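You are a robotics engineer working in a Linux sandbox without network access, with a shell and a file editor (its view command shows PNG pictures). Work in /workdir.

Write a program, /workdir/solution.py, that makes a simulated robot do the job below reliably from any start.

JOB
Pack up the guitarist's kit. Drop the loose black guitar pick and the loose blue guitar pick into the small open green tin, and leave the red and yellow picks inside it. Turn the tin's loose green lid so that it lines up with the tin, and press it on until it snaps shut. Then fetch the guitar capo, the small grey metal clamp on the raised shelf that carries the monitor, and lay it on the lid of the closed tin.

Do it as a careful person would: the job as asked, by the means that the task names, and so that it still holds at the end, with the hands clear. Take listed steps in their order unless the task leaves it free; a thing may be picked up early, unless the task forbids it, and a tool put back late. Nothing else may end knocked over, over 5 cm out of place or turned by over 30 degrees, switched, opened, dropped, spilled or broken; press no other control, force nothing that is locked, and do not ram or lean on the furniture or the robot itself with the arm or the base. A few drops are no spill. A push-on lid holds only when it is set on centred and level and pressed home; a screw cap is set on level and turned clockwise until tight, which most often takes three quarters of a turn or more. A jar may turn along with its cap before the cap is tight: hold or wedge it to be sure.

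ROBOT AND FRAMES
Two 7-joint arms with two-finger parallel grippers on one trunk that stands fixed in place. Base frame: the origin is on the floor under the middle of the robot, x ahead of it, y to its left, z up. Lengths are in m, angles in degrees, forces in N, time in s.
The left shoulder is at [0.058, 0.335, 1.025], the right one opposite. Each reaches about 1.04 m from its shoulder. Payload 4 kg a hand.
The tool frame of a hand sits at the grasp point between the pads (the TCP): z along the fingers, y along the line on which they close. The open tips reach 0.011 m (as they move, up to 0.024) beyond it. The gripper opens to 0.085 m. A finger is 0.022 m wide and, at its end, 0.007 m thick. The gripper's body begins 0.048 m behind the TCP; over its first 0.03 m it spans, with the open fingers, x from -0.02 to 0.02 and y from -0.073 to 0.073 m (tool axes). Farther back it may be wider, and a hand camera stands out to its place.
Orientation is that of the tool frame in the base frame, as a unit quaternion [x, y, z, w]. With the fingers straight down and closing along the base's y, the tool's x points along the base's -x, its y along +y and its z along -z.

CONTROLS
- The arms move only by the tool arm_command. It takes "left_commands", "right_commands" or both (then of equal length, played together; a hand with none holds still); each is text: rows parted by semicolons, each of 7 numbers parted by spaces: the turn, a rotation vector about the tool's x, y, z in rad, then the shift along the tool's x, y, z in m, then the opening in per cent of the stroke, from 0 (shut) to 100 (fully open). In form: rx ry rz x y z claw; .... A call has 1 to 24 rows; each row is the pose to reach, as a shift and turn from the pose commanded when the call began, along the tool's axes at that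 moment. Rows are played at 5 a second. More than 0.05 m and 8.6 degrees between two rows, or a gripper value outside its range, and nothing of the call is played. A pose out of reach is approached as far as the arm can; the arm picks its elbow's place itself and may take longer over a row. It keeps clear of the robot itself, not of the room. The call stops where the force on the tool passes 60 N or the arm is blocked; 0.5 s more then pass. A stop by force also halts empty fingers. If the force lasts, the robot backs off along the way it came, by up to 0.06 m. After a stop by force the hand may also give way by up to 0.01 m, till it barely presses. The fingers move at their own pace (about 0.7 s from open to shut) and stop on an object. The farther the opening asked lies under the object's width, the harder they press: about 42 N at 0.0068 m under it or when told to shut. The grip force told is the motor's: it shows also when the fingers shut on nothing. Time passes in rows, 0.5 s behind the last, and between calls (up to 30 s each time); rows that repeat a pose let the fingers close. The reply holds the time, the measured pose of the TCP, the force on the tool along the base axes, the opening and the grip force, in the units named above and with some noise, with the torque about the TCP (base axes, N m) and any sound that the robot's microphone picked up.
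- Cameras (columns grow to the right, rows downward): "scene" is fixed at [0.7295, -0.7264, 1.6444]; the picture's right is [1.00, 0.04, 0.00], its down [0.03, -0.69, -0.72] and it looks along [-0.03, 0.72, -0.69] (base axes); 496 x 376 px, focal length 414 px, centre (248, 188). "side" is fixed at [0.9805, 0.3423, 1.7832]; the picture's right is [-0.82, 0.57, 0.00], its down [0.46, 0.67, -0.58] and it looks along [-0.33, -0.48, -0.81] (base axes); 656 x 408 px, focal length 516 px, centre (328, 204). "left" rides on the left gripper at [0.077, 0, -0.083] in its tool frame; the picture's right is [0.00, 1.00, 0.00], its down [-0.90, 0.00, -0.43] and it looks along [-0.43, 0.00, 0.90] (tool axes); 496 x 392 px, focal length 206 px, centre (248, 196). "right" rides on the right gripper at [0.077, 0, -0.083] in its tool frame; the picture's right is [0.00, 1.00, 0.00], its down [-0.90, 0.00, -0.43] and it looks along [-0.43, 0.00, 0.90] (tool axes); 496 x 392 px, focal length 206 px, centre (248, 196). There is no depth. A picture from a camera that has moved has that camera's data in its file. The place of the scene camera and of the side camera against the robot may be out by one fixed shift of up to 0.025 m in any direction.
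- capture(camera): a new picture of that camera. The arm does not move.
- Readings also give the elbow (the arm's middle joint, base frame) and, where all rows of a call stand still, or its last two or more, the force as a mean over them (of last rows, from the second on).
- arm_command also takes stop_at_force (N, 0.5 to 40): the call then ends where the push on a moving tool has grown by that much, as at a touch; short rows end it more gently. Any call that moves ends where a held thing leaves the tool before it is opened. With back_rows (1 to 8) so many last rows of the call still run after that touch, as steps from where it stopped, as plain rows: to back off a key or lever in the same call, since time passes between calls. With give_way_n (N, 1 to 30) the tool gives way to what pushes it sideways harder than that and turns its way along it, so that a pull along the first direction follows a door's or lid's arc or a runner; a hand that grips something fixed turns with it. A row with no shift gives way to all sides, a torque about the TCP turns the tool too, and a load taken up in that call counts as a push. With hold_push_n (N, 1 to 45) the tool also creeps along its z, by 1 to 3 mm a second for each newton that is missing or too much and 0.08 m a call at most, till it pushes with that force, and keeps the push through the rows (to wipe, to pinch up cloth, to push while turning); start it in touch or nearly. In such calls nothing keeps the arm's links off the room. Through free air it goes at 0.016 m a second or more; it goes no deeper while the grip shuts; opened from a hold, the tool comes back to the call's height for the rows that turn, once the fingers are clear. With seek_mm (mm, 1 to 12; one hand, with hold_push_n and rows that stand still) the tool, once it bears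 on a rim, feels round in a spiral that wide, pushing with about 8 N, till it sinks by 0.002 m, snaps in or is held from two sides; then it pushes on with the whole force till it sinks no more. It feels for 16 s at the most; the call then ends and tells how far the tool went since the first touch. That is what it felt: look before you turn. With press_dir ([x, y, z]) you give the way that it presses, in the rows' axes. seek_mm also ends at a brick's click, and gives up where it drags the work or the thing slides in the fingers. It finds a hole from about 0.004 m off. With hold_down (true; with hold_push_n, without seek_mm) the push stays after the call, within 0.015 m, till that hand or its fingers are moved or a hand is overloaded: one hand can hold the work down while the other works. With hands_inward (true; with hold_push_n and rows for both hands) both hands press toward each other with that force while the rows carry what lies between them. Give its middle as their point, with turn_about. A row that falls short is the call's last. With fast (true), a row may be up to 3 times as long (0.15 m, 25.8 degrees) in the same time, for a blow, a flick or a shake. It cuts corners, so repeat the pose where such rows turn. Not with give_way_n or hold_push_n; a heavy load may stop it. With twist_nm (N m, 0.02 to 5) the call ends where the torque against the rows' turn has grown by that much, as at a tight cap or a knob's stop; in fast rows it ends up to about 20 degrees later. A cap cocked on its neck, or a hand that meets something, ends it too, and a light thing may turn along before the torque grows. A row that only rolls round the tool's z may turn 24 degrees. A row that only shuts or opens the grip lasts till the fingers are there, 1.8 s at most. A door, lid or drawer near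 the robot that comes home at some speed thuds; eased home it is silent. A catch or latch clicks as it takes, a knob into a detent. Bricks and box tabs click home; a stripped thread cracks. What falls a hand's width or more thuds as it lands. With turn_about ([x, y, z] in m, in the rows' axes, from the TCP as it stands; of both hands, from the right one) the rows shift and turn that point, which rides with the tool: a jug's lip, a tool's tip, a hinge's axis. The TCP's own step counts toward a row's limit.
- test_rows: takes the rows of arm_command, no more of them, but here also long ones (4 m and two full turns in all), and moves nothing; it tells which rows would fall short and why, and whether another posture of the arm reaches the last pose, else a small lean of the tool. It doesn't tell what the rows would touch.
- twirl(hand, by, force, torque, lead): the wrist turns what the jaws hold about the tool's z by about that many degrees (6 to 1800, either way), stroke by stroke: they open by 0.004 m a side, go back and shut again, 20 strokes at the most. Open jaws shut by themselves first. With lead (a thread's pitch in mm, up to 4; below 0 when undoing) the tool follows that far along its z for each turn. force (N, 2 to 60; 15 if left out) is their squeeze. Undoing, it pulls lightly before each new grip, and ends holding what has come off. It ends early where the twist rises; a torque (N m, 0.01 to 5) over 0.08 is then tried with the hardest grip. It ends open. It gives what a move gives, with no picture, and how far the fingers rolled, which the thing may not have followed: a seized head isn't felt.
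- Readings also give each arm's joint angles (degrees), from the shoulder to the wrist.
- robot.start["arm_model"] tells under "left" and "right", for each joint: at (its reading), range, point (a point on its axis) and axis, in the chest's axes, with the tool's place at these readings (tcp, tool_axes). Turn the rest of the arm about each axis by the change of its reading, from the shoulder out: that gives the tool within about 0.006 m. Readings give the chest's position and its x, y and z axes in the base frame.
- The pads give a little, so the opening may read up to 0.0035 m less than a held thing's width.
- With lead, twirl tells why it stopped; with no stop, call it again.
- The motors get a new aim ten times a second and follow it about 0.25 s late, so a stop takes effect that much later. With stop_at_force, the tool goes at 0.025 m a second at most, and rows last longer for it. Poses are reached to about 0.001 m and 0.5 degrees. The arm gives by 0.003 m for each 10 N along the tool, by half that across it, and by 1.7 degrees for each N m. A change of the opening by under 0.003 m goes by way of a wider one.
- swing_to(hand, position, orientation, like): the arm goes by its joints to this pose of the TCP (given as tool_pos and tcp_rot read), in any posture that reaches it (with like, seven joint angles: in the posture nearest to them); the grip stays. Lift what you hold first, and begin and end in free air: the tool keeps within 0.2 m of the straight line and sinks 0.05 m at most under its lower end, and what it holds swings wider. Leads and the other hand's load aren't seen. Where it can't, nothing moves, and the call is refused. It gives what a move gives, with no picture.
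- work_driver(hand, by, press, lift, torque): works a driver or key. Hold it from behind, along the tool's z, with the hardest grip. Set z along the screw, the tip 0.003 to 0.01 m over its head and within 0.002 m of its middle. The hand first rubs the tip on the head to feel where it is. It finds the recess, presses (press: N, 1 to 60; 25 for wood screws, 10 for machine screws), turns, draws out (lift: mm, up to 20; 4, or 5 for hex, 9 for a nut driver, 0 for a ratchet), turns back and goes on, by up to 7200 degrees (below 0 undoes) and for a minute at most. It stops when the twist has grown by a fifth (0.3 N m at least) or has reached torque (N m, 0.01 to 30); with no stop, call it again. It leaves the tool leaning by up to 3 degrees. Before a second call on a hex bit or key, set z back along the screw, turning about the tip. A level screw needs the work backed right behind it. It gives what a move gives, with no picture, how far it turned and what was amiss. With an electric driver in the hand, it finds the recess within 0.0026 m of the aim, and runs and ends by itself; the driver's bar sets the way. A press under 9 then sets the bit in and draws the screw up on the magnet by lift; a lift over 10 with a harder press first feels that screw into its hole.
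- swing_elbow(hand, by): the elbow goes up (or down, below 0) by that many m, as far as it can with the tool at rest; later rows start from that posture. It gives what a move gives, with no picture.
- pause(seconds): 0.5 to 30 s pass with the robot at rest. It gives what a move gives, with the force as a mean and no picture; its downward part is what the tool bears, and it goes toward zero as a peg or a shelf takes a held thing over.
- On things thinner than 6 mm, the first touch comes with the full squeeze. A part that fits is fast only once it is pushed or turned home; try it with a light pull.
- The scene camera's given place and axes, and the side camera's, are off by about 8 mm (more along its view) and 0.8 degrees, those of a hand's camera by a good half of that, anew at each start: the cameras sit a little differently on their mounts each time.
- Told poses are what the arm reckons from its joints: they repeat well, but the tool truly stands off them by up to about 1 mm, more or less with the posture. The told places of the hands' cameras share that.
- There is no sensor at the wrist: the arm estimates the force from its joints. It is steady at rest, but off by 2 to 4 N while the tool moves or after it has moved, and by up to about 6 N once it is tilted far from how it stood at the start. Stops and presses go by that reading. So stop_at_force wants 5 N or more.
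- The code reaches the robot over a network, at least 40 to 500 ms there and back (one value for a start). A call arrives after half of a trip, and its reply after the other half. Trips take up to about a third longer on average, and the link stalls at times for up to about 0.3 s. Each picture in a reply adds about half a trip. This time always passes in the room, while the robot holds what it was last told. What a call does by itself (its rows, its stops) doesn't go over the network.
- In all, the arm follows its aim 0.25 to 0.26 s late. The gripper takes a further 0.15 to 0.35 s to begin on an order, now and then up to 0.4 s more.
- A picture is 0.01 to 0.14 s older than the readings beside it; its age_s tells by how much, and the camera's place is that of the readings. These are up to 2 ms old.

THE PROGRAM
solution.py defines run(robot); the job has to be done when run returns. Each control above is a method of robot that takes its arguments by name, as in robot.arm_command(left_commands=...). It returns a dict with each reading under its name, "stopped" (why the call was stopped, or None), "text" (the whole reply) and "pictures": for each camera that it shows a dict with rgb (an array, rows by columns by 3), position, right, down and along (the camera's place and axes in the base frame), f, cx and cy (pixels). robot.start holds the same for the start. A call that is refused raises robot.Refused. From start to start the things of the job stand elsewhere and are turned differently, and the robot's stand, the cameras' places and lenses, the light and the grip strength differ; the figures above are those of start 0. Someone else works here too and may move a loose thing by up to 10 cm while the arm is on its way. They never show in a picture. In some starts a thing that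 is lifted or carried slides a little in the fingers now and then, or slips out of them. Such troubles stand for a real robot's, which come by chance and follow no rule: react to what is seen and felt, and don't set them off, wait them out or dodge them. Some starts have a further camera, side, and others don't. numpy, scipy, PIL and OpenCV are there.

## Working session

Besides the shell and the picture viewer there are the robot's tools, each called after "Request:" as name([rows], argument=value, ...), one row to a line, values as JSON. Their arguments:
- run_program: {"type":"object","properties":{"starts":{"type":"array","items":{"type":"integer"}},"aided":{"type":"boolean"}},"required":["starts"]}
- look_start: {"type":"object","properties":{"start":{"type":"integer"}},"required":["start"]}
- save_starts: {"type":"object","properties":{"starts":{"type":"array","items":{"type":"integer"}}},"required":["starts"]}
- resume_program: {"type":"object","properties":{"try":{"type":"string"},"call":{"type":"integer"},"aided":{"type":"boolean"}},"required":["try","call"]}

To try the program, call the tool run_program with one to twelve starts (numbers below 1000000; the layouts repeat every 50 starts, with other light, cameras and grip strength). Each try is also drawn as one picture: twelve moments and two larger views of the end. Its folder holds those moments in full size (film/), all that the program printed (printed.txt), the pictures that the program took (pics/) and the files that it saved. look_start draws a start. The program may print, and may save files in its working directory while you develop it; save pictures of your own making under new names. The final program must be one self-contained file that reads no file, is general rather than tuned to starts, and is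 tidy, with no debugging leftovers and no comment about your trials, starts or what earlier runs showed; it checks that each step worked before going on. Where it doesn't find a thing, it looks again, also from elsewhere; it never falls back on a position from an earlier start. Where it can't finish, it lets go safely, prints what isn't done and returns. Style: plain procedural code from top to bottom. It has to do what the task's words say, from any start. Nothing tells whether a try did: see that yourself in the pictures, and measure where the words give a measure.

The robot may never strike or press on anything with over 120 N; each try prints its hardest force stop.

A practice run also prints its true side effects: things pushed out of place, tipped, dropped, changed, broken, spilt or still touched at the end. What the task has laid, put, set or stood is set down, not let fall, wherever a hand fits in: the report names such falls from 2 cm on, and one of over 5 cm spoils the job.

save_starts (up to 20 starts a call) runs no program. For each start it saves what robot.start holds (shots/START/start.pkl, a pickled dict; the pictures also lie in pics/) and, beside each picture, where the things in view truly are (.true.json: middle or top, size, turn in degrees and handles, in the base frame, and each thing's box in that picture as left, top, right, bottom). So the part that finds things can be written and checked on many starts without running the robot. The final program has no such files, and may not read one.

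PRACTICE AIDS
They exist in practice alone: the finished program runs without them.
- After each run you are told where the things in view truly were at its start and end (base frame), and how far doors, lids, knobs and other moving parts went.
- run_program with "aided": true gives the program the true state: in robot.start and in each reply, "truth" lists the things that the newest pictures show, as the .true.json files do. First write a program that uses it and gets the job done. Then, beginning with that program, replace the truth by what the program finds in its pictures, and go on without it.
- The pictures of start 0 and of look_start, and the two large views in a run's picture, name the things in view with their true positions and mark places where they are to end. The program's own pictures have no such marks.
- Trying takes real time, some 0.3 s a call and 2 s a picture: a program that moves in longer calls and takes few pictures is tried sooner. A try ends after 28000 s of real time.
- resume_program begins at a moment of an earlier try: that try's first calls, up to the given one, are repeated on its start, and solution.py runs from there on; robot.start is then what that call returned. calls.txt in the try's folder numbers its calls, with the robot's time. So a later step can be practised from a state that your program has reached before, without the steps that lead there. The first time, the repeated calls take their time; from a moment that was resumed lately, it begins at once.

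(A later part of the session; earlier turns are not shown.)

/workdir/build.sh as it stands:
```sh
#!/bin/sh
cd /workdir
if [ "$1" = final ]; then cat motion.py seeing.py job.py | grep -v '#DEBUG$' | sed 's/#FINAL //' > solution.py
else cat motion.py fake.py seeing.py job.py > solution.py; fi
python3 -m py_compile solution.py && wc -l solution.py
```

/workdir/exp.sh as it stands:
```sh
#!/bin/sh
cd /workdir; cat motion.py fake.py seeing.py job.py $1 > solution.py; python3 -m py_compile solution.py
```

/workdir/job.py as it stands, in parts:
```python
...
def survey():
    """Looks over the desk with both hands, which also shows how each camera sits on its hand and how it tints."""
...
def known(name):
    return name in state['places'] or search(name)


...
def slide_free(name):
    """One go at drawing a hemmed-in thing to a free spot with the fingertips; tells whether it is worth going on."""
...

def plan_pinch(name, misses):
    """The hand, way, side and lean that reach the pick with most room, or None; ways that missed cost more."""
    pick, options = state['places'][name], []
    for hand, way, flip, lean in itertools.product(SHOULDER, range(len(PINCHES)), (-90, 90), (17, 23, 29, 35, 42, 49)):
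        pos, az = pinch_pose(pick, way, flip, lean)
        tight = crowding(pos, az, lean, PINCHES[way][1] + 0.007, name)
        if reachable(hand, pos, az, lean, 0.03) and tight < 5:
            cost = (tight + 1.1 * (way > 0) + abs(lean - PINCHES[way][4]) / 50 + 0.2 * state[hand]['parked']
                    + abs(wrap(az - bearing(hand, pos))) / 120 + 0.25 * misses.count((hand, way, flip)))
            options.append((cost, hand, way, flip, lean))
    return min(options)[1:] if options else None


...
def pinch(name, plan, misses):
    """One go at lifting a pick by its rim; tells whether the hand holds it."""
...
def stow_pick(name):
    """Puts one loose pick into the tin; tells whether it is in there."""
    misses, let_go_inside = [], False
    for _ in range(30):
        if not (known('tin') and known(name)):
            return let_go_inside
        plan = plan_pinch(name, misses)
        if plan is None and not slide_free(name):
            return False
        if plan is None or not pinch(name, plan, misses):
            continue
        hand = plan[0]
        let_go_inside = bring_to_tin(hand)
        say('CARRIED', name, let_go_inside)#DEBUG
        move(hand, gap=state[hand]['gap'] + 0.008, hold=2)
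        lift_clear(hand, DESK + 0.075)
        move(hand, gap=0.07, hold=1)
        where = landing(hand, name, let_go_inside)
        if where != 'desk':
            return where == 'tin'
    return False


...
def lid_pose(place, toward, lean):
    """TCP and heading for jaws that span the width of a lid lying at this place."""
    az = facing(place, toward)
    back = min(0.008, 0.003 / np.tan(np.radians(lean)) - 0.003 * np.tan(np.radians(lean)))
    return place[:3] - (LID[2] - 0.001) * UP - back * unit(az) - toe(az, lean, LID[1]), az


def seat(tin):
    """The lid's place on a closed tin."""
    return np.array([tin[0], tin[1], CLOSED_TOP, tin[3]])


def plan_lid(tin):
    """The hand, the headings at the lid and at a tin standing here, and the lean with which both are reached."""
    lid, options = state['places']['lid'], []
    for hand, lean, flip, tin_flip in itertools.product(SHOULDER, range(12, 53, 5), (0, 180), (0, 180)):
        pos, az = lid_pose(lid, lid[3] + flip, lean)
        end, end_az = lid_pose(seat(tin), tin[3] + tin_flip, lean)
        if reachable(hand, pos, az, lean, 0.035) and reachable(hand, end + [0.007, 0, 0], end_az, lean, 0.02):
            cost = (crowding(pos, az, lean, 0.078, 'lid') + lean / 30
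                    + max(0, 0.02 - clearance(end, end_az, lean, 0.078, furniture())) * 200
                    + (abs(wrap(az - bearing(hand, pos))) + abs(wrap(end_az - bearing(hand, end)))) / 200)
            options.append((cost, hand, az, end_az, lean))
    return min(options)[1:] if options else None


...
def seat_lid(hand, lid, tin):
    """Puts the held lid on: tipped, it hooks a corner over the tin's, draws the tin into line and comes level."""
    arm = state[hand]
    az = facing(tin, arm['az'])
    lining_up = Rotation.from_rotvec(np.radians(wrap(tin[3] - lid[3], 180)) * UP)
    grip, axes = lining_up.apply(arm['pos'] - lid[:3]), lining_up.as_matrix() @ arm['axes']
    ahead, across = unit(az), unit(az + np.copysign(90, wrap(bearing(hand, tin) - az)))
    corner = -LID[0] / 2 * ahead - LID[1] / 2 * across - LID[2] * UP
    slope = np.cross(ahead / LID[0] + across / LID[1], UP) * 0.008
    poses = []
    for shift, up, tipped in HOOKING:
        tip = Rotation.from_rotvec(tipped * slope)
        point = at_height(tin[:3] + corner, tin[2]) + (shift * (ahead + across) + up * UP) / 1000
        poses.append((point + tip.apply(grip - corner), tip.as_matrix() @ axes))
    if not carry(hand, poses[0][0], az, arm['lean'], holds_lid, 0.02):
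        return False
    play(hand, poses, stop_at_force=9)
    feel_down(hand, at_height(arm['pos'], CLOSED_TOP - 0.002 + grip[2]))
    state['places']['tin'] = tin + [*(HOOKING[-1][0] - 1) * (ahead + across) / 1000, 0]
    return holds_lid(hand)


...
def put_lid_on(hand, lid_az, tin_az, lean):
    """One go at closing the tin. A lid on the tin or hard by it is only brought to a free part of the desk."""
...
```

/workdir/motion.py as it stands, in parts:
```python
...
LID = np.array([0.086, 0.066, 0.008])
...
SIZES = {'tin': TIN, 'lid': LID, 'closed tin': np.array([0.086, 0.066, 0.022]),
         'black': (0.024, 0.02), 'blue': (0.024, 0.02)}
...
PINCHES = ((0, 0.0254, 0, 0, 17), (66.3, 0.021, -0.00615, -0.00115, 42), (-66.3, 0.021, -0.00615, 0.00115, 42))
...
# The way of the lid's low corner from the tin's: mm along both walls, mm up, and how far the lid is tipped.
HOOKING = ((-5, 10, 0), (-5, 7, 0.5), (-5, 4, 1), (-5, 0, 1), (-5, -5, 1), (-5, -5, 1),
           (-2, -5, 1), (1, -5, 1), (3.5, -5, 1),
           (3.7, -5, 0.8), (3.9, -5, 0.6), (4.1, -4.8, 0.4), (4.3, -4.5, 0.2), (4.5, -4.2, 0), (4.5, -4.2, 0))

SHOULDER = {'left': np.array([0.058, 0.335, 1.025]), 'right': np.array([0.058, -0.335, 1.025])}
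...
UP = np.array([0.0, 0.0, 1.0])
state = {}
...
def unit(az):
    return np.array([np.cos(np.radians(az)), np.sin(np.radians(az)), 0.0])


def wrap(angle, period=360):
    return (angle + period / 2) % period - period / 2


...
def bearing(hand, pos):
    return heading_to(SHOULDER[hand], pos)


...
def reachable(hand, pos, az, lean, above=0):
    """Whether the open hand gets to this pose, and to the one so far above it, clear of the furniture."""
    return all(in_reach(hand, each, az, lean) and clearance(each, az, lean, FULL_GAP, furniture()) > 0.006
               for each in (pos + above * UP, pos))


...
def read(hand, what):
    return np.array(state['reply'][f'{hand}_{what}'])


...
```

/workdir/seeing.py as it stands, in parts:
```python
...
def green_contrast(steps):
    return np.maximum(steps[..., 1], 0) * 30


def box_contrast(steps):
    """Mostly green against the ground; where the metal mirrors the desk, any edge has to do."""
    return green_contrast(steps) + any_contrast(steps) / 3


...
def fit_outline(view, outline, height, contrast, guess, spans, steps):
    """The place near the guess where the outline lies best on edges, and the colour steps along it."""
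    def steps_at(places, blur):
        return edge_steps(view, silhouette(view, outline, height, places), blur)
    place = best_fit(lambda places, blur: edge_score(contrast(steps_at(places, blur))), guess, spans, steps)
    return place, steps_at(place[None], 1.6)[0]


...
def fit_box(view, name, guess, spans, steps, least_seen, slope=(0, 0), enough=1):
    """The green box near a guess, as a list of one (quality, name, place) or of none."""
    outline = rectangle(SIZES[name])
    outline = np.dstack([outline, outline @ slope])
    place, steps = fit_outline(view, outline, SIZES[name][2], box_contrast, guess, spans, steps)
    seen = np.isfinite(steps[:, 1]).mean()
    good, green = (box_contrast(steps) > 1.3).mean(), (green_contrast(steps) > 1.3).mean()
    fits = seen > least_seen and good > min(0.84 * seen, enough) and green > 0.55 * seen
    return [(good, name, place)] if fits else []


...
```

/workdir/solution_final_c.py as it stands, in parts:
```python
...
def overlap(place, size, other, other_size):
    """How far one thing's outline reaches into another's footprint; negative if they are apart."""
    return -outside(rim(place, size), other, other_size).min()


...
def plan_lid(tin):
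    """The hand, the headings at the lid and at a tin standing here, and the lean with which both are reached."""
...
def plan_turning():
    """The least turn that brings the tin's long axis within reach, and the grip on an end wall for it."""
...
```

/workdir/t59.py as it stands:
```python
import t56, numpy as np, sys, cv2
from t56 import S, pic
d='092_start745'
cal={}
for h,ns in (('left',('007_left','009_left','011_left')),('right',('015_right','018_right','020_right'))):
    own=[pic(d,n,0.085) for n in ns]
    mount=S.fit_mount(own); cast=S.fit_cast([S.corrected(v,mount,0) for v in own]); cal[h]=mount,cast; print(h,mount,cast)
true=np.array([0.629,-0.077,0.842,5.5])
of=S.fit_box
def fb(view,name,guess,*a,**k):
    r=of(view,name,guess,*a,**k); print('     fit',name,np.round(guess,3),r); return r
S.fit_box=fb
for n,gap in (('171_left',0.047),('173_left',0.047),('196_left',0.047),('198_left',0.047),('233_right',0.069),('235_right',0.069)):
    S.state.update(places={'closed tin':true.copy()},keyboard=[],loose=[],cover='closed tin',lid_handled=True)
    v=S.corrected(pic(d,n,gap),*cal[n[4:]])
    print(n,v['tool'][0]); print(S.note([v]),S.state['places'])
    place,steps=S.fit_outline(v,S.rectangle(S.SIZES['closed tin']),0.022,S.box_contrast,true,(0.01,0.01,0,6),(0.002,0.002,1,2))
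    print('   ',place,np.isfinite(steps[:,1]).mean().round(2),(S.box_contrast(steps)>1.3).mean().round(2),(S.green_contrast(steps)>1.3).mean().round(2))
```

```bash
cd /workdir && python3 - <<'E'
import re
def sub(f,a,b):
    s=open(f).read(); assert s.count(a)==1,(f,a,s.count(a)); open(f,'w').write(s.replace(a,b))
sub('motion.py','''HOOKING = ((-5, 10, 0), (-5, 7, 0.5), (-5, 4, 1), (-5, 0, 1), (-5, -5, 1), (-5, -5, 1),
           (-2, -5, 1), (1, -5, 1), (3.5, -5, 1),
           (3.7, -5, 0.8), (3.9, -5, 0.6), (4.1, -4.8, 0.4), (4.3, -4.5, 0.2), (4.5, -4.2, 0), (4.5, -4.2, 0))
''','''HOOKING = ((-5, 14, 0), (-5, 10, 0.35), (-5, 6, 0.7), (-5, 2, 1), (-5, -2, 1), (-5, -5, 1), (-5, -5, 1),
           (-2, -5, 1), (1, -5, 1), (3.5, -5, 1),
           (3.7, -5, 0.8), (3.9, -5, 0.6), (4.1, -4.8, 0.4), (4.3, -4.5, 0.2), (4.5, -4.2, 0), (4.5, -4.2, 0))
# How far the lid is tipped along and across, in degrees; along, enough for one that has drooped in the fingers.
TIPPING = (11, 7)
''')
sub('job.py','''    slope = np.cross(ahead / LID[0] + across / LID[1], UP) * 0.008
''','''    slope = np.cross(np.radians(TIPPING) @ [ahead, across], UP)
''')
sub('job.py','''        if reachable(hand, pos, az, lean, 0.035) and reachable(hand, end + [0.007, 0, 0], end_az, lean, 0.02):
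''','''        if (reachable(hand, pos, az, lean, 0.035) and reachable(hand, end + [0.007, 0, 0], end_az, lean, 0.02)
                and reachable(hand, end, end_az, lean + TIPPING[0])):
''')
sub('seeing.py','''    place, steps = fit_outline(view, outline, SIZES[name][2], box_contrast, guess, spans, steps)
    seen = np.isfinite(steps[:, 1]).mean()
    good, green = (box_contrast(steps) > 1.3).mean(), (green_contrast(steps) > 1.3).mean()
    fits = seen > least_seen and good > min(0.84 * seen, enough) and green > 0.55 * seen
    return [(good, name, place)] if fits else []
''','''    # The closed tin's wall may look like the desk, which leaves the edge of its top to go by.
    for height in (SIZES[name][2], 0) if name == 'closed tin' else (SIZES[name][2],):
        place, edges = fit_outline(view, outline, height, box_contrast, guess, spans, steps)
        seen = np.isfinite(edges[:, 1]).mean()
        good, green = (box_contrast(edges) > 1.3).mean(), (green_contrast(edges) > 1.3).mean()
        if seen > least_seen and good > min(0.84 * seen, enough) and green > 0.55 * seen:
            return [(good, name, place)]
    return []
''')
sub('job.py','''def plan_pinch(name, misses):
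    """The hand, way, side and lean that reach the pick with most room, or None; ways that missed cost more."""
''','''def plan_pinch(name, misses, goes):
    """The hand, way, side and lean that reach the pick with most room, or None; ways tried in vain cost more."""
''')
sub('job.py','''            cost = (tight + 1.1 * (way > 0) + abs(lean - PINCHES[way][4]) / 50 + 0.2 * state[hand]['parked']
                    + abs(wrap(az - bearing(hand, pos))) / 120 + 0.25 * misses.count((hand, way, flip)))
''','''            in_vain = max(misses.count((hand, way, flip)), goes.count((hand, way, flip)) - 1)
            cost = (tight + 1.1 * (way > 0) + abs(lean - PINCHES[way][4]) / 50 + 0.2 * state[hand]['parked']
                    + abs(wrap(az - bearing(hand, pos))) / 120 + 0.25 * in_vain)
''')
sub('job.py','''    misses, let_go_inside = [], False
''','''    misses, goes, let_go_inside = [], [], False
''')
sub('job.py','''        plan = plan_pinch(name, misses)
        if plan is None and not slide_free(name):
            return False
        if plan is None or not pinch(name, plan, misses):
            continue
''','''        plan = plan_pinch(name, misses, goes)
        if plan is None:
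            if not slide_free(name):
                return False
            continue
        goes.append(plan[:3])
        if not pinch(name, plan, misses):
            continue
''')
E
./build.sh final && python3 t59.py | grep -v '  fit'; grep -n 'plan_lid' t*.py | head
```

```text
1545 solution.py
left [-0.0019  0.0003  0.0106 -0.125 ] [0.     0.0345 0.036 ]
right [ 0.0046 -0.0003 -0.0002 -0.225 ] [ 0.     -0.0555 -0.0355]
171_left [ 0.57   -0.1705  0.8953]
['closed tin'] {'closed tin': array([ 0.6292, -0.0777,  0.842 ,  5.625 ])}
    [ 0.6292 -0.0776  0.842   5.8125] 1.0 0.71 0.71
173_left [0.5604 0.0736 0.8967]
[] {'closed tin': array([ 0.629, -0.077,  0.842,  5.5  ])}
    [ 0.6291 -0.0749  0.842   6.8125] 0.63 0.47 0.34
196_left [0.56   0.0023 0.8948]
['closed tin'] {'closed tin': array([ 0.6285, -0.0762,  0.842 ,  5.4688])}
    [ 0.6288 -0.0796  0.842   5.625 ] 1.0 0.71 0.71
198_left [0.5585 0.0729 0.8954]
[] {'closed tin': array([ 0.629, -0.077,  0.842,  5.5  ])}
    [ 0.6285 -0.0751  0.842   6.125 ] 0.63 0.5 0.34
233_right [ 0.5532 -0.1784  0.8872]
['closed tin'] {'closed tin': array([ 0.6293, -0.0782,  0.842 ,  5.3125])}
    [ 0.6296 -0.0739  0.842   4.6875] 0.84 0.63 0.63
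235_right [ 0.5588 -0.2478  0.888 ]
[] {'closed tin': array([ 0.629, -0.077,  0.842,  5.5  ])}
    [ 0.631  -0.0752  0.842   5.375 ] 0.47 0.47 0.47
t13.py:10:        if plan_lid(tin): row.append('  .')
t52.py:15:    l=plan_lid(state['places']['tin']); out.append(l and (l[0],round(l[1]),round(l[2]),l[3])); 
```

```bash
cd /workdir && cat > t63.py <<'E'
import importlib.util,numpy as np,itertools
from multiprocessing import Pool
def load(f):
    sp=importlib.util.spec_from_file_location('s',f); S=importlib.util.module_from_spec(sp); sp.loader.exec_module(S); return S
A,B=load('solution_final_c.py'),load('solution.py')
def one(a):
    off,x,y,h=a; r=[]
    for S in (A,B):
        tin=np.array([x,y+off,0.84,h]); lid=np.array([0.63,0.2+off,0.828,0])
        S.state.update(places={'tin':tin,'lid':lid},keyboard=[(np.array([0.755,-0.33+off,0.829,0]),(0.12,0.44))],loose=[],turned=0)
        if S.overlap(lid,S.LID,tin,S.TIN)>-0.01: return None
        p=S.plan_lid(tin); r.append(p or ('turn' if S.plan_turning() else None))
    return a,r
if __name__=='__main__':
    args=list(itertools.product((-0.05,0.05),(0.54,0.6,0.66,0.72,0.78,0.83),(-0.1,0.0,0.1,0.2,0.3,0.36),range(0,180,15)))
    with Pool(4) as P: R=[r for r in P.map(one,args) if r]
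    diff=[r for r in R if r[1][0]!=r[1][1]]
    print(len(R),'cases',len(diff),'differ; none old/new',sum(r[1][0] is None for r in R),sum(r[1][1] is None for r in R),'turn old/new',sum(r[1][0]=='turn' for r in R),sum(r[1][1]=='turn' for r in R))
    f=lambda p:p if p in(None,'turn') else (p[0],round(p[1]),round(p[2]),p[3])
    for a,(p,q) in diff[:40]: print(a,f(p),f(q))
E
OMP_NUM_THREADS=1 python3 t63.py
```

```text
772 cases 6 differ; none old/new 23 24 turn old/new 58 61
(-0.05, 0.72, 0.36, 75) ('left', 0, 255, 12) ('left', 0, 75, 27)
(-0.05, 0.72, 0.36, 120) ('left', 0, 300, 12) turn
(-0.05, 0.78, 0.3, 105) ('left', 0, 285, 27) turn
(-0.05, 0.78, 0.36, 120) turn None
(-0.05, 0.83, 0.3, 120) ('left', 0, 300, 32) turn
(0.05, 0.72, 0.36, 120) ('left', 0, 300, 12) turn
```

```bash
cd /workdir && python3 - <<'E'
def sub(f,a,b):
    s=open(f).read(); assert s.count(a)==1,(f,a,s.count(a)); open(f,'w').write(s.replace(a,b))
sub('job.py','''        if (reachable(hand, pos, az, lean, 0.035) and reachable(hand, end + [0.007, 0, 0], end_az, lean, 0.02)
                and reachable(hand, end, end_az, lean + TIPPING[0])):
''','''        if reachable(hand, pos, az, lean, 0.035) and reachable(hand, end + [0.007, 0, 0], end_az, lean, 0.02):
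''')
sub('job.py','''    slope = np.cross(np.radians(TIPPING) @ [ahead, across], UP)
''','''    roomy = reachable(hand, *lid_pose(seat(tin), az, arm['lean']), arm['lean'] + TIPPING[0])
    slope = np.cross(np.radians(TIPPING if roomy else LEAST_TIPPING) @ [ahead, across], UP)
''')
sub('motion.py','''# How far the lid is tipped along and across, in degrees; along, enough for one that has drooped in the fingers.
TIPPING = (11, 7)
''','''# How far the lid is tipped along and across: where there is room, enough for one that has drooped in the fingers.
TIPPING, LEAST_TIPPING = (11, 7), (5.5, 7)
''')
E
cat > e30.py <<'E'

_seat_lid = seat_lid
DROOP = 6
def seat_lid(hand, lid, tin):
    # the program believes in a lid that is level, while the hand is turned so that the real one droops about its near end
    global play
    arm = state[hand]; az0 = arm['az']
    near = lid[:3] - 0.035 * unit(az0)
    near_tool = arm['axes'].T @ (near - arm['pos'])
    turn = Rotation.from_rotvec(np.radians(DROOP) * (arm['axes'].T @ unit(az0 + 90))).as_matrix()
    real = play
    def drooped(hand, poses, **options):
        if options.get('stop_at_force') == 9:
            poses = [(pos + axes @ (near_tool - turn @ near_tool), axes @ turn) for pos, axes in poses]
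        return real(hand, poses, **options)
    play = drooped
    try: return _seat_lid(hand, lid, tin)
    finally: play = real

def pack(todo):
    survey(); state['loose'] = []
    for n in ('black', 'blue'): state['places'].pop(n, None)
    state['snapped'] = False
    for _ in range(3):
        if not (known('lid') and known('tin')): return
        plan = plan_lid(state['places']['tin'])
        if plan is None: print('no plan'); return
        put_lid_on(*plan)
        if state['lid_handled']: break
    print('RESULT', plan, state['snapped'])
E
./exp.sh e30.py; tail -5 solution.py >/dev/null; grep -n 'def run' solution.py
```

```text
1582:def run(robot):
```

Request:
run_program(starts=[737,740,746,744,706,741], aided=true)

```text
start 737: the program ran to its end; ended at 100 s after 43 calls; force stops 0; side effects: none; picture: runs/099_start737/film.png
truly, at the start (base frame, m): guitar pick middle [0.617, -0.018, 0.821], turned -63.0 degrees; pick tin middle [0.673, 0.106, 0.83], turned -13.0 degrees; guitar pick middle [0.649, -0.048, 0.821], turned 160.0 degrees; guitar capo middle [0.988, -0.308, 0.987], turned -93.0 degrees; tin lid middle [0.63, 0.2, 0.824], turned -90.0 degrees; guitar pick middle [0.679, 0.124, 0.825], turned 77.0 degrees; guitar pick middle [0.671, 0.089, 0.825], turned 77.0 degrees
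truly, at the end (base frame, m): guitar pick middle [0.617, -0.018, 0.821], turned -63.0 degrees; pick tin middle [0.677, 0.102, 0.83], turned -13.0 degrees; guitar pick middle [0.649, -0.048, 0.821], turned 160.0 degrees; guitar capo middle [0.988, -0.308, 0.987], turned -93.0 degrees; tin lid middle [0.677, 0.102, 0.838], turned 167.0 degrees; gel wrist rest middle [0.596, -0.61, 0.828]; keypad zero key middle [0.71, -0.472, 0.827], slid to -0.0 (shut 0.0, open 0.002); pop filter middle [0.378, -0.865, 1.02], turned to -0.0 degrees (shut 0.0, open -60.0); second ctrl key middle [0.71, -0.376, 0.827], slid to -0.0 (shut 0.0, open 0.002); keypad enter key middle [0.719, -0.517, 0.827], slid to -0.0 (shut 0.0, open 0.002); menu key middle [0.71, -0.332, 0.827], slid to -0.0 (shut 0.0, open 0.002); second shift key middle [0.728, -0.364, 0.827], slid to -0.0 (shut 0.0, open 0.002); second alt key middle [0.71, -0.309, 0.827], slid to -0.0 (shut 0.0, open 0.002); instant print middle [0.825, 0.472, 0.981], turned -86.0 degrees; slash key middle [0.728, -0.33, 0.827], slid to -0.0 (shut 0.0, open 0.002); enter key middle [0.746, -0.369, 0.827], slid to -0.0 (shut 0.0, open 0.002)
truly, parts that move: forward arrow key slides from 0 (shut) to 2 (open) mm: -0 at the start, -0 to -0 on the way, -0 at the end; keypad zero key slides from 0 (shut) to 2 (open) mm: -0 at the start, -0 to -0 on the way, -0 at the end; down arrow key slides from 0 (shut) to 2 (open) mm: -0 at the start, -0 to -0 on the way, -0 at the end; back arrow key slides from 0 (shut) to 2 (open) mm: -0 at the start, -0 to -0 on the way, -0 at the end; keypad dot key slides from 0 (shut) to 2 (open) mm: -0 at the start, -0 to -0 on the way, -0 at the end; second ctrl key slides from 0 (shut) to 2 (open) mm: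 -0 at the start, -0 to -0 on the way, -0 at the end; second fn key slides from 0 (shut) to 2 (open) mm: -0 at the start, -0 to -0 on the way, -0 at the end; pop filter turns from 0 (shut) to -60 (open) degrees: -0 at the start, -0 to -0 on the way, -0 at the end
RESULT ('left', np.float64(0.15625), np.float64(256.5625), 12) True
Not done: black pick into the tin, blue pick into the tin, lid pressed on, capo on the lid

start 740: the program ran to its end; ended at 97 s after 38 calls; force stops 0; side effects: none; picture: runs/099_start740/film.png
truly, at the start (base frame, m): guitar pick middle [0.521, -0.133, 0.821], turned 3.0 degrees; pick tin middle [0.756, 0.096, 0.83], turned -8.0 degrees; guitar pick middle [0.713, 0.232, 0.821], turned 165.0 degrees; guitar capo middle [0.988, -0.358, 0.987], turned -93.0 degrees; tin lid middle [0.63, 0.15, 0.824], turned -90.0 degrees
truly, at the end (base frame, m): guitar pick middle [0.521, -0.133, 0.821], turned 3.0 degrees; pick tin middle [0.761, 0.099, 0.83], turned -8.0 degrees; guitar pick middle [0.713, 0.232, 0.821], turned 165.0 degrees; guitar capo middle [0.988, -0.358, 0.987], turned -93.0 degrees; tin lid middle [0.761, 0.099, 0.839], turned -8.0 degrees; gel wrist rest middle [0.596, -0.66, 0.828]; keypad zero key middle [0.71, -0.522, 0.827], slid to -0.0 (shut 0.0, open 0.002); second alt key middle [0.71, -0.359, 0.827], slid to -0.0 (shut 0.0, open 0.002); second shift key middle [0.728, -0.414, 0.827], slid to -0.0 (shut 0.0, open 0.002); keypad enter key middle [0.719, -0.567, 0.827], slid to -0.0 (shut 0.0, open 0.002); comma key middle [0.728, -0.343, 0.827], slid to -0.0 (shut 0.0, open 0.002); enter key middle [0.746, -0.419, 0.827], slid to -0.0 (shut 0.0, open 0.002); instant print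 middle [0.825, 0.422, 0.981], turned -86.0 degrees; space key middle [0.71, -0.293, 0.827], slid to -0.0 (shut 0.0, open 0.002); letter m key middle [0.728, -0.325, 0.827], slid to -0.0 (shut 0.0, open 0.002)
truly, parts that move: second ctrl key slides from 0 (shut) to 2 (open) mm: -0 at the start, -0 to -0 on the way, -0 at the end; menu key slides from 0 (shut) to 2 (open) mm: -0 at the start, -0 to -0 on the way, -0 at the end; keypad zero key slides from 0 (shut) to 2 (open) mm: -0 at the start, -0 to -0 on the way, -0 at the end; second alt key slides from 0 (shut) to 2 (open) mm: -0 at the start, -0 to -0 on the way, -0 at the end; keypad dot key slides from 0 (shut) to 2 (open) mm: -0 at the start, -0 to -0 on the way, -0 at the end; second shift key slides from 0 (shut) to 2 (open) mm: -0 at the start, -0 to -0 on the way, -0 at the end; keypad one key slides from 0 (shut) to 2 (open) mm: -0 at the start, -0 to -0 on the way, -0 at the end; keypad two key slides from 0 (shut) to 2 (open) mm: -0 at the start, -0 to -0 on the way, -0 at the end
RESULT ('right', np.float64(0.15625), np.float64(81.25), 47) True
Not done: black pick into the tin, blue pick into the tin, lid pressed on, capo on the lid

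start 746: the program ran to its end; ended at 89 s after 42 calls; force stops 0; side effects: none; picture: runs/099_start746/film.png
truly, at the start (base frame, m): guitar pick middle [0.765, 0.148, 0.821], turned -98.0 degrees; pick tin middle [0.537, 0.115, 0.83], turned -118.0 degrees; guitar pick middle [0.735, 0.37, 0.821], turned 153.0 degrees; guitar capo middle [0.988, -0.258, 0.987], turned -93.0 degrees; tin lid middle [0.63, 0.25, 0.824], turned -90.0 degrees; guitar pick middle [0.521, 0.121, 0.825], turned -28.0 degrees; guitar pick middle [0.553, 0.104, 0.825], turned -28.0 degrees
truly, at the end (base frame, m): guitar pick middle [0.765, 0.148, 0.821], turned -98.0 degrees; pick tin middle [0.544, 0.117, 0.83], turned -118.0 degrees; guitar pick middle [0.735, 0.37, 0.821], turned 153.0 degrees; guitar capo middle [0.988, -0.258, 0.987], turned -93.0 degrees; tin lid middle [0.544, 0.117, 0.838], turned -118.0 degrees; gel wrist rest middle [0.596, -0.56, 0.828]; pop filter middle [0.378, -0.815, 1.02], turned to -0.0 degrees (shut 0.0, open -60.0); keypad zero key middle [0.71, -0.422, 0.827], slid to -0.0 (shut 0.0, open 0.002); keypad enter key middle [0.719, -0.467, 0.827], slid to -0.0 (shut 0.0, open 0.002); down arrow key middle [0.71, -0.371, 0.827], slid to -0.0 (shut 0.0, open 0.002); back arrow key middle [0.71, -0.353, 0.827], slid to -0.0 (shut 0.0, open 0.002); second ctrl key middle [0.71, -0.326, 0.827], slid to -0.0 (shut 0.0, open 0.002); up arrow key middle [0.728, -0.371, 0.827], slid to -0.0 (shut 0.0, open 0.002); second fn key middle [0.71, -0.303, 0.827], slid to -0.0 (shut 0.0, open 0.002); instant print middle [0.825, 0.522, 0.981], turned -86.0 degrees; menu key middle [0.71, -0.282, 0.827], slid to -0.0 (shut 0.0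, open 0.002)
truly, parts that move: pop filter turns from 0 (shut) to -60 (open) degrees: -0 at the start, -0 to -0 on the way, -0 at the end; keypad dot key slides from 0 (shut) to 2 (open) mm: -0 at the start, -0 to -0 on the way, -0 at the end; keypad zero key slides from 0 (shut) to 2 (open) mm: -0 at the start, -0 to -0 on the way, -0 at the end; forward arrow key slides from 0 (shut) to 2 (open) mm: -0 at the start, -0 to -0 on the way, -0 at the end; down arrow key slides from 0 (shut) to 2 (open) mm: -0 at the start, -0 to -0 on the way, -0 at the end; keypad enter key slides from 0 (shut) to 2 (open) mm: -0 at the start, -0 to -0 on the way, -0 at the end; back arrow key slides from 0 (shut) to 2 (open) mm: -0 at the start, -0 to -0 on the way, -0 at the end; keypad three key slides from 0 (shut) to 2 (open) mm: -0 at the start, -0 to -0 on the way, -0 at the end
RESULT ('left', np.float64(0.0), np.float64(-27.34375), 12) True
Not done: black pick into the tin, blue pick into the tin, lid pressed on, capo on the lid

start 744: the program ran to its end; ended at 101 s after 43 calls; force stops 0; side effects: none; picture: runs/099_start744/film.png
truly, at the start (base frame, m): guitar pick middle [0.565, -0.113, 0.821], turned 60.0 degrees; pick tin middle [0.692, -0.092, 0.83], turned 39.0 degrees; guitar pick middle [0.57, -0.071, 0.821], turned 106.0 degrees; guitar capo middle [0.988, -0.358, 0.987], turned -93.0 degrees; tin lid middle [0.63, 0.15, 0.824], turned -90.0 degrees
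truly, at the end (base frame, m): guitar pick middle [0.565, -0.113, 0.821], turned 60.0 degrees; pick tin middle [0.7, -0.092, 0.83], turned 39.0 degrees; guitar pick middle [0.57, -0.071, 0.821], turned 106.0 degrees; guitar capo middle [0.988, -0.358, 0.987], turned -93.0 degrees; tin lid middle [0.7, -0.092, 0.838], turned -141.0 degrees; gel wrist rest middle [0.596, -0.66, 0.828]; second fn key middle [0.71, -0.403, 0.827], slid to -0.0 (shut 0.0, open 0.002); menu key middle [0.71, -0.382, 0.827], slid to -0.0 (shut 0.0, open 0.002); second alt key middle [0.71, -0.359, 0.827], slid to -0.0 (shut 0.0, open 0.002); second shift key middle [0.728, -0.414, 0.827], slid to -0.0 (shut 0.0, open 0.002); slash key middle [0.728, -0.38, 0.827], slid to -0.0 (shut 0.0, open 0.002); dot key middle [0.728, -0.361, 0.827], slid to -0.0 (shut 0.0, open 0.002); instant print middle [0.825, 0.422, 0.981], turned -86.0 degrees; comma key middle [0.728, -0.343, 0.827], slid to -0.0 (shut 0.0, open 0.002); enter key middle [0.746, -0.419, 0.827], slid to -0.0 (shut 0.0, open 0.002); space key middle [0.71, -0.293, 0.827], slid to -0.0 (shut 0.0, open 0.002)
truly, parts that move: second ctrl key slides from 0 (shut) to 2 (open) mm: -0 at the start, -0 to -0 on the way, -0 at the end; second fn key slides from 0 (shut) to 2 (open) mm: -0 at the start, -0 to -0 on the way, -0 at the end; menu key slides from 0 (shut) to 2 (open) mm: -0 at the start, -0 to -0 on the way, -0 at the end; keypad zero key slides from 0 (shut) to 2 (open) mm: -0 at the start, -0 to -0 on the way, -0 at the end; second alt key slides from 0 (shut) to 2 (open) mm: -0 at the start, -0 to -0 on the way, -0 at the end; second shift key slides from 0 (shut) to 2 (open) mm: -0 at the start, -0 to -0 on the way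, -0 at the end; keypad one key slides from 0 (shut) to 2 (open) mm: -0 at the start, -0 to -0 on the way, -0 at the end; slash key slides from 0 (shut) to 2 (open) mm: -0 at the start, -0 to -0 on the way, -0 at the end
RESULT ('left', np.float64(-0.3125), np.float64(-50.78125), 17) True
Not done: black pick into the tin, blue pick into the tin, lid pressed on, capo on the lid

start 706: the program ran to its end; ended at 99 s after 43 calls; force stops 0; side effects: none; picture: runs/099_start706/film.png
truly, at the start (base frame, m): guitar pick middle [0.646, -0.012, 0.821], turned -169.0 degrees; pick tin middle [0.684, 0.073, 0.83], turned -24.0 degrees; guitar pick middle [0.756, 0.315, 0.821], turned -25.0 degrees; guitar capo middle [0.988, -0.308, 0.987], turned -93.0 degrees; tin lid middle [0.63, 0.2, 0.824], turned -90.0 degrees
truly, at the end (base frame, m): guitar pick middle [0.646, -0.012, 0.821], turned -169.0 degrees; pick tin middle [0.691, 0.076, 0.83], turned -24.0 degrees; guitar pick middle [0.756, 0.315, 0.821], turned -25.0 degrees; guitar capo middle [0.988, -0.308, 0.987], turned -93.0 degrees; tin lid middle [0.691, 0.076, 0.838], turned -24.0 degrees; gel wrist rest middle [0.596, -0.61, 0.828]; keypad zero key middle [0.71, -0.472, 0.827], slid to -0.0 (shut 0.0, open 0.002); forward arrow key middle [0.71, -0.44, 0.827], slid to -0.0 (shut 0.0, open 0.002); pop filter middle [0.378, -0.865, 1.02], turned to -0.0 degrees (shut 0.0, open -60.0); down arrow key middle [0.71, -0.421, 0.827], slid to -0.0 (shut 0.0, open 0.002); back arrow key middle [0.71, -0.403, 0.827], slid to -0.0 (shut 0.0, open 0.002); second ctrl key middle [0.71, -0.376, 0.827], slid to -0.0 (shut 0.0, open 0.002); second fn key middle [0.71, -0.353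, 0.827], slid to -0.0 (shut 0.0, open 0.002); up arrow key middle [0.728, -0.421, 0.827], slid to -0.0 (shut 0.0, open 0.002); menu key middle [0.71, -0.332, 0.827], slid to -0.0 (shut 0.0, open 0.002); second shift key middle [0.728, -0.364, 0.827], slid to -0.0 (shut 0.0, open 0.002)
truly, parts that move: forward arrow key slides from 0 (shut) to 2 (open) mm: -0 at the start, -0 to -0 on the way, -0 at the end; down arrow key slides from 0 (shut) to 2 (open) mm: -0 at the start, -0 to -0 on the way, -0 at the end; back arrow key slides from 0 (shut) to 2 (open) mm: -0 at the start, -0 to -0 on the way, -0 at the end; keypad dot key slides from 0 (shut) to 2 (open) mm: -0 at the start, -0 to -0 on the way, -0 at the end; second ctrl key slides from 0 (shut) to 2 (open) mm: -0 at the start, -0 to -0 on the way, -0 at the end; pop filter turns from 0 (shut) to -60 (open) degrees: -0 at the start, -0 to -0 on the way, -0 at the end; second fn key slides from 0 (shut) to 2 (open) mm: -0 at the start, -0 to -0 on the way, -0 at the end; keypad enter key slides from 0 (shut) to 2 (open) mm: -0 at the start, -0 to -0 on the way, -0 at the end
RESULT ('left', np.float64(0.0), np.float64(65.625), 12) True
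Not done: black pick into the tin, blue pick into the tin, lid pressed on, capo on the lid

start 741: the program ran to its end; ended at 98 s after 42 calls; force stops 0; side effects: none; picture: runs/099_start741/film.png
truly, at the start (base frame, m): guitar pick middle [0.645, 0.016, 0.821], turned 151.0 degrees; pick tin middle [0.626, 0.319, 0.83], turned 137.0 degrees; guitar pick middle [0.835, -0.022, 0.821], turned 148.0 degrees; guitar capo middle [0.988, -0.308, 0.987], turned -93.0 degrees; tin lid middle [0.63, 0.2, 0.824], turned -90.0 degrees; guitar pick middle [0.612, 0.306, 0.825], turned -133.0 degrees; guitar pick middle [0.636, 0.333, 0.825], turned -133.0 degrees
truly, at the end (base frame, m): guitar pick middle [0.645, 0.016, 0.821], turned 151.0 degrees; pick tin middle [0.633, 0.318, 0.83], turned 137.0 degrees; guitar pick middle [0.835, -0.022, 0.821], turned 148.0 degrees; guitar capo middle [0.988, -0.308, 0.987], turned -93.0 degrees; tin lid middle [0.633, 0.318, 0.838], turned -43.0 degrees; gel wrist rest middle [0.596, -0.61, 0.828]; guitar pick middle [0.618, 0.305, 0.825], turned -133.0 degrees; guitar pick middle [0.643, 0.331, 0.825], turned -133.0 degrees; keypad zero key middle [0.71, -0.472, 0.827], slid to -0.0 (shut 0.0, open 0.002); pop filter middle [0.378, -0.865, 1.02], turned to -0.0 degrees (shut 0.0, open -60.0); second ctrl key middle [0.71, -0.376, 0.827], slid to -0.0 (shut 0.0, open 0.002); second fn key middle [0.71, -0.353, 0.827], slid to -0.0 (shut 0.0, open 0.002); menu key middle [0.71, -0.332, 0.827], slid to -0.0 (shut 0.0, open 0.002); second shift key middle [0.728, -0.364, 0.827], slid to -0.0 (shut 0.0, open 0.002); second alt key middle [0.71, -0.309, 0.827], slid to -0.0 (shut 0.0, open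 0.002); instant print middle [0.825, 0.472, 0.981], turned -86.0 degrees
truly, parts that move: forward arrow key slides from 0 (shut) to 2 (open) mm: -0 at the start, -0 to -0 on the way, -0 at the end; down arrow key slides from 0 (shut) to 2 (open) mm: -0 at the start, -0 to -0 on the way, -0 at the end; keypad zero key slides from 0 (shut) to 2 (open) mm: -0 at the start, -0 to -0 on the way, -0 at the end; back arrow key slides from 0 (shut) to 2 (open) mm: -0 at the start, -0 to -0 on the way, -0 at the end; second ctrl key slides from 0 (shut) to 2 (open) mm: -0 at the start, -0 to -0 on the way, -0 at the end; second fn key slides from 0 (shut) to 2 (open) mm: -0 at the start, -0 to -0 on the way, -0 at the end; pop filter turns from 0 (shut) to -60 (open) degrees: -0 at the start, -0 to -0 on the way, -0 at the end; keypad enter key slides from 0 (shut) to 2 (open) mm: -0 at the start, -0 to -0 on the way, -0 at the end
RESULT ('left', np.float64(0.3125), np.float64(47.1875), 12) True
Not done: black pick into the tin, blue pick into the tin, lid pressed on, capo on the lid
```

```bash
cd /workdir && ./build.sh final && awk 'length>120' solution.py; grep -n 'DEBUG\|say(\|truth\|open(\|report(\|trace(\|DROOP' solution.py; python3 -m py_compile solution.py && cp solution.py solution_final_d.py && for f in motion seeing job; do cp $f.py ${f}_100.py; done; diff solution_final_c.py solution.py; ls runs | sed 's/.*start//' | sort -n | uniq | awk '$1>=700' | tr '\n' ' '
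```

```text
1545 solution.py
51c51
< HOOKING = ((-5, 10, 0), (-5, 7, 0.5), (-5, 4, 1), (-5, 0, 1), (-5, -5, 1), (-5, -5, 1),
---
> HOOKING = ((-5, 14, 0), (-5, 10, 0.35), (-5, 6, 0.7), (-5, 2, 1), (-5, -2, 1), (-5, -5, 1), (-5, -5, 1),
53a54,55
> # How far the lid is tipped along and across: where there is room, enough for one that has drooped in the fingers.
> TIPPING, LEAST_TIPPING = (11, 7), (5.5, 7)
641,645c643,650
<     place, steps = fit_outline(view, outline, SIZES[name][2], box_contrast, guess, spans, steps)
<     seen = np.isfinite(steps[:, 1]).mean()
<     good, green = (box_contrast(steps) > 1.3).mean(), (green_contrast(steps) > 1.3).mean()
<     fits = seen > least_seen and good > min(0.84 * seen, enough) and green > 0.55 * seen
<     return [(good, name, place)] if fits else []
---
>     # The closed tin's wall may look like the desk, which leaves the edge of its top to go by.
>     for height in (SIZES[name][2], 0) if name == 'closed tin' else (SIZES[name][2],):
>         place, edges = fit_outline(view, outline, height, box_contrast, guess, spans, steps)
>         seen = np.isfinite(edges[:, 1]).mean()
>         good, green = (box_contrast(edges) > 1.3).mean(), (green_contrast(edges) > 1.3).mean()
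>         if seen > least_seen and good > min(0.84 * seen, enough) and green > 0.55 * seen:
>             return [(good, name, place)]
>     return []
924,925c929,930
< def plan_pinch(name, misses):
<     """The hand, way, side and lean that reach the pick with most room, or None; ways that missed cost more."""
---
> def plan_pinch(name, misses, goes):
>     """The hand, way, side and lean that reach the pick with most room, or None; ways tried in vain cost more."""
930a936
>             in_vain = max(misses.count((hand, way, flip)), goes.count((hand, way, flip)) - 1)
932c938
<                     + abs(wrap(az - bearing(hand, pos))) / 120 + 0.25 * misses.count((hand, way, flip)))
---
>                     + abs(wrap(az - bearing(hand, pos))) / 120 + 0.25 * in_vain)
1052c1058
<     misses, let_go_inside = [], False
---
>     misses, goes, let_go_inside = [], [], False
1056,1059c1062,1068
<         plan = plan_pinch(name, misses)
<         if plan is None and not slide_free(name):
<             return False
<         if plan is None or not pinch(name, plan, misses):
---
>         plan = plan_pinch(name, misses, goes)
>         if plan is None:
>             if not slide_free(name):
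>                 return False
>             continue
>         goes.append(plan[:3])
>         if not pinch(name, plan, misses):
1225c1234,1235
<     slope = np.cross(ahead / LID[0] + across / LID[1], UP) * 0.008
---
>     roomy = reachable(hand, *lid_pose(seat(tin), az, arm['lean']), arm['lean'] + TIPPING[0])
>     slope = np.cross(np.radians(TIPPING if roomy else LEAST_TIPPING) @ [ahead, across], UP)
706 730 735 736 737 739 740 741 744 745 746 747 
```

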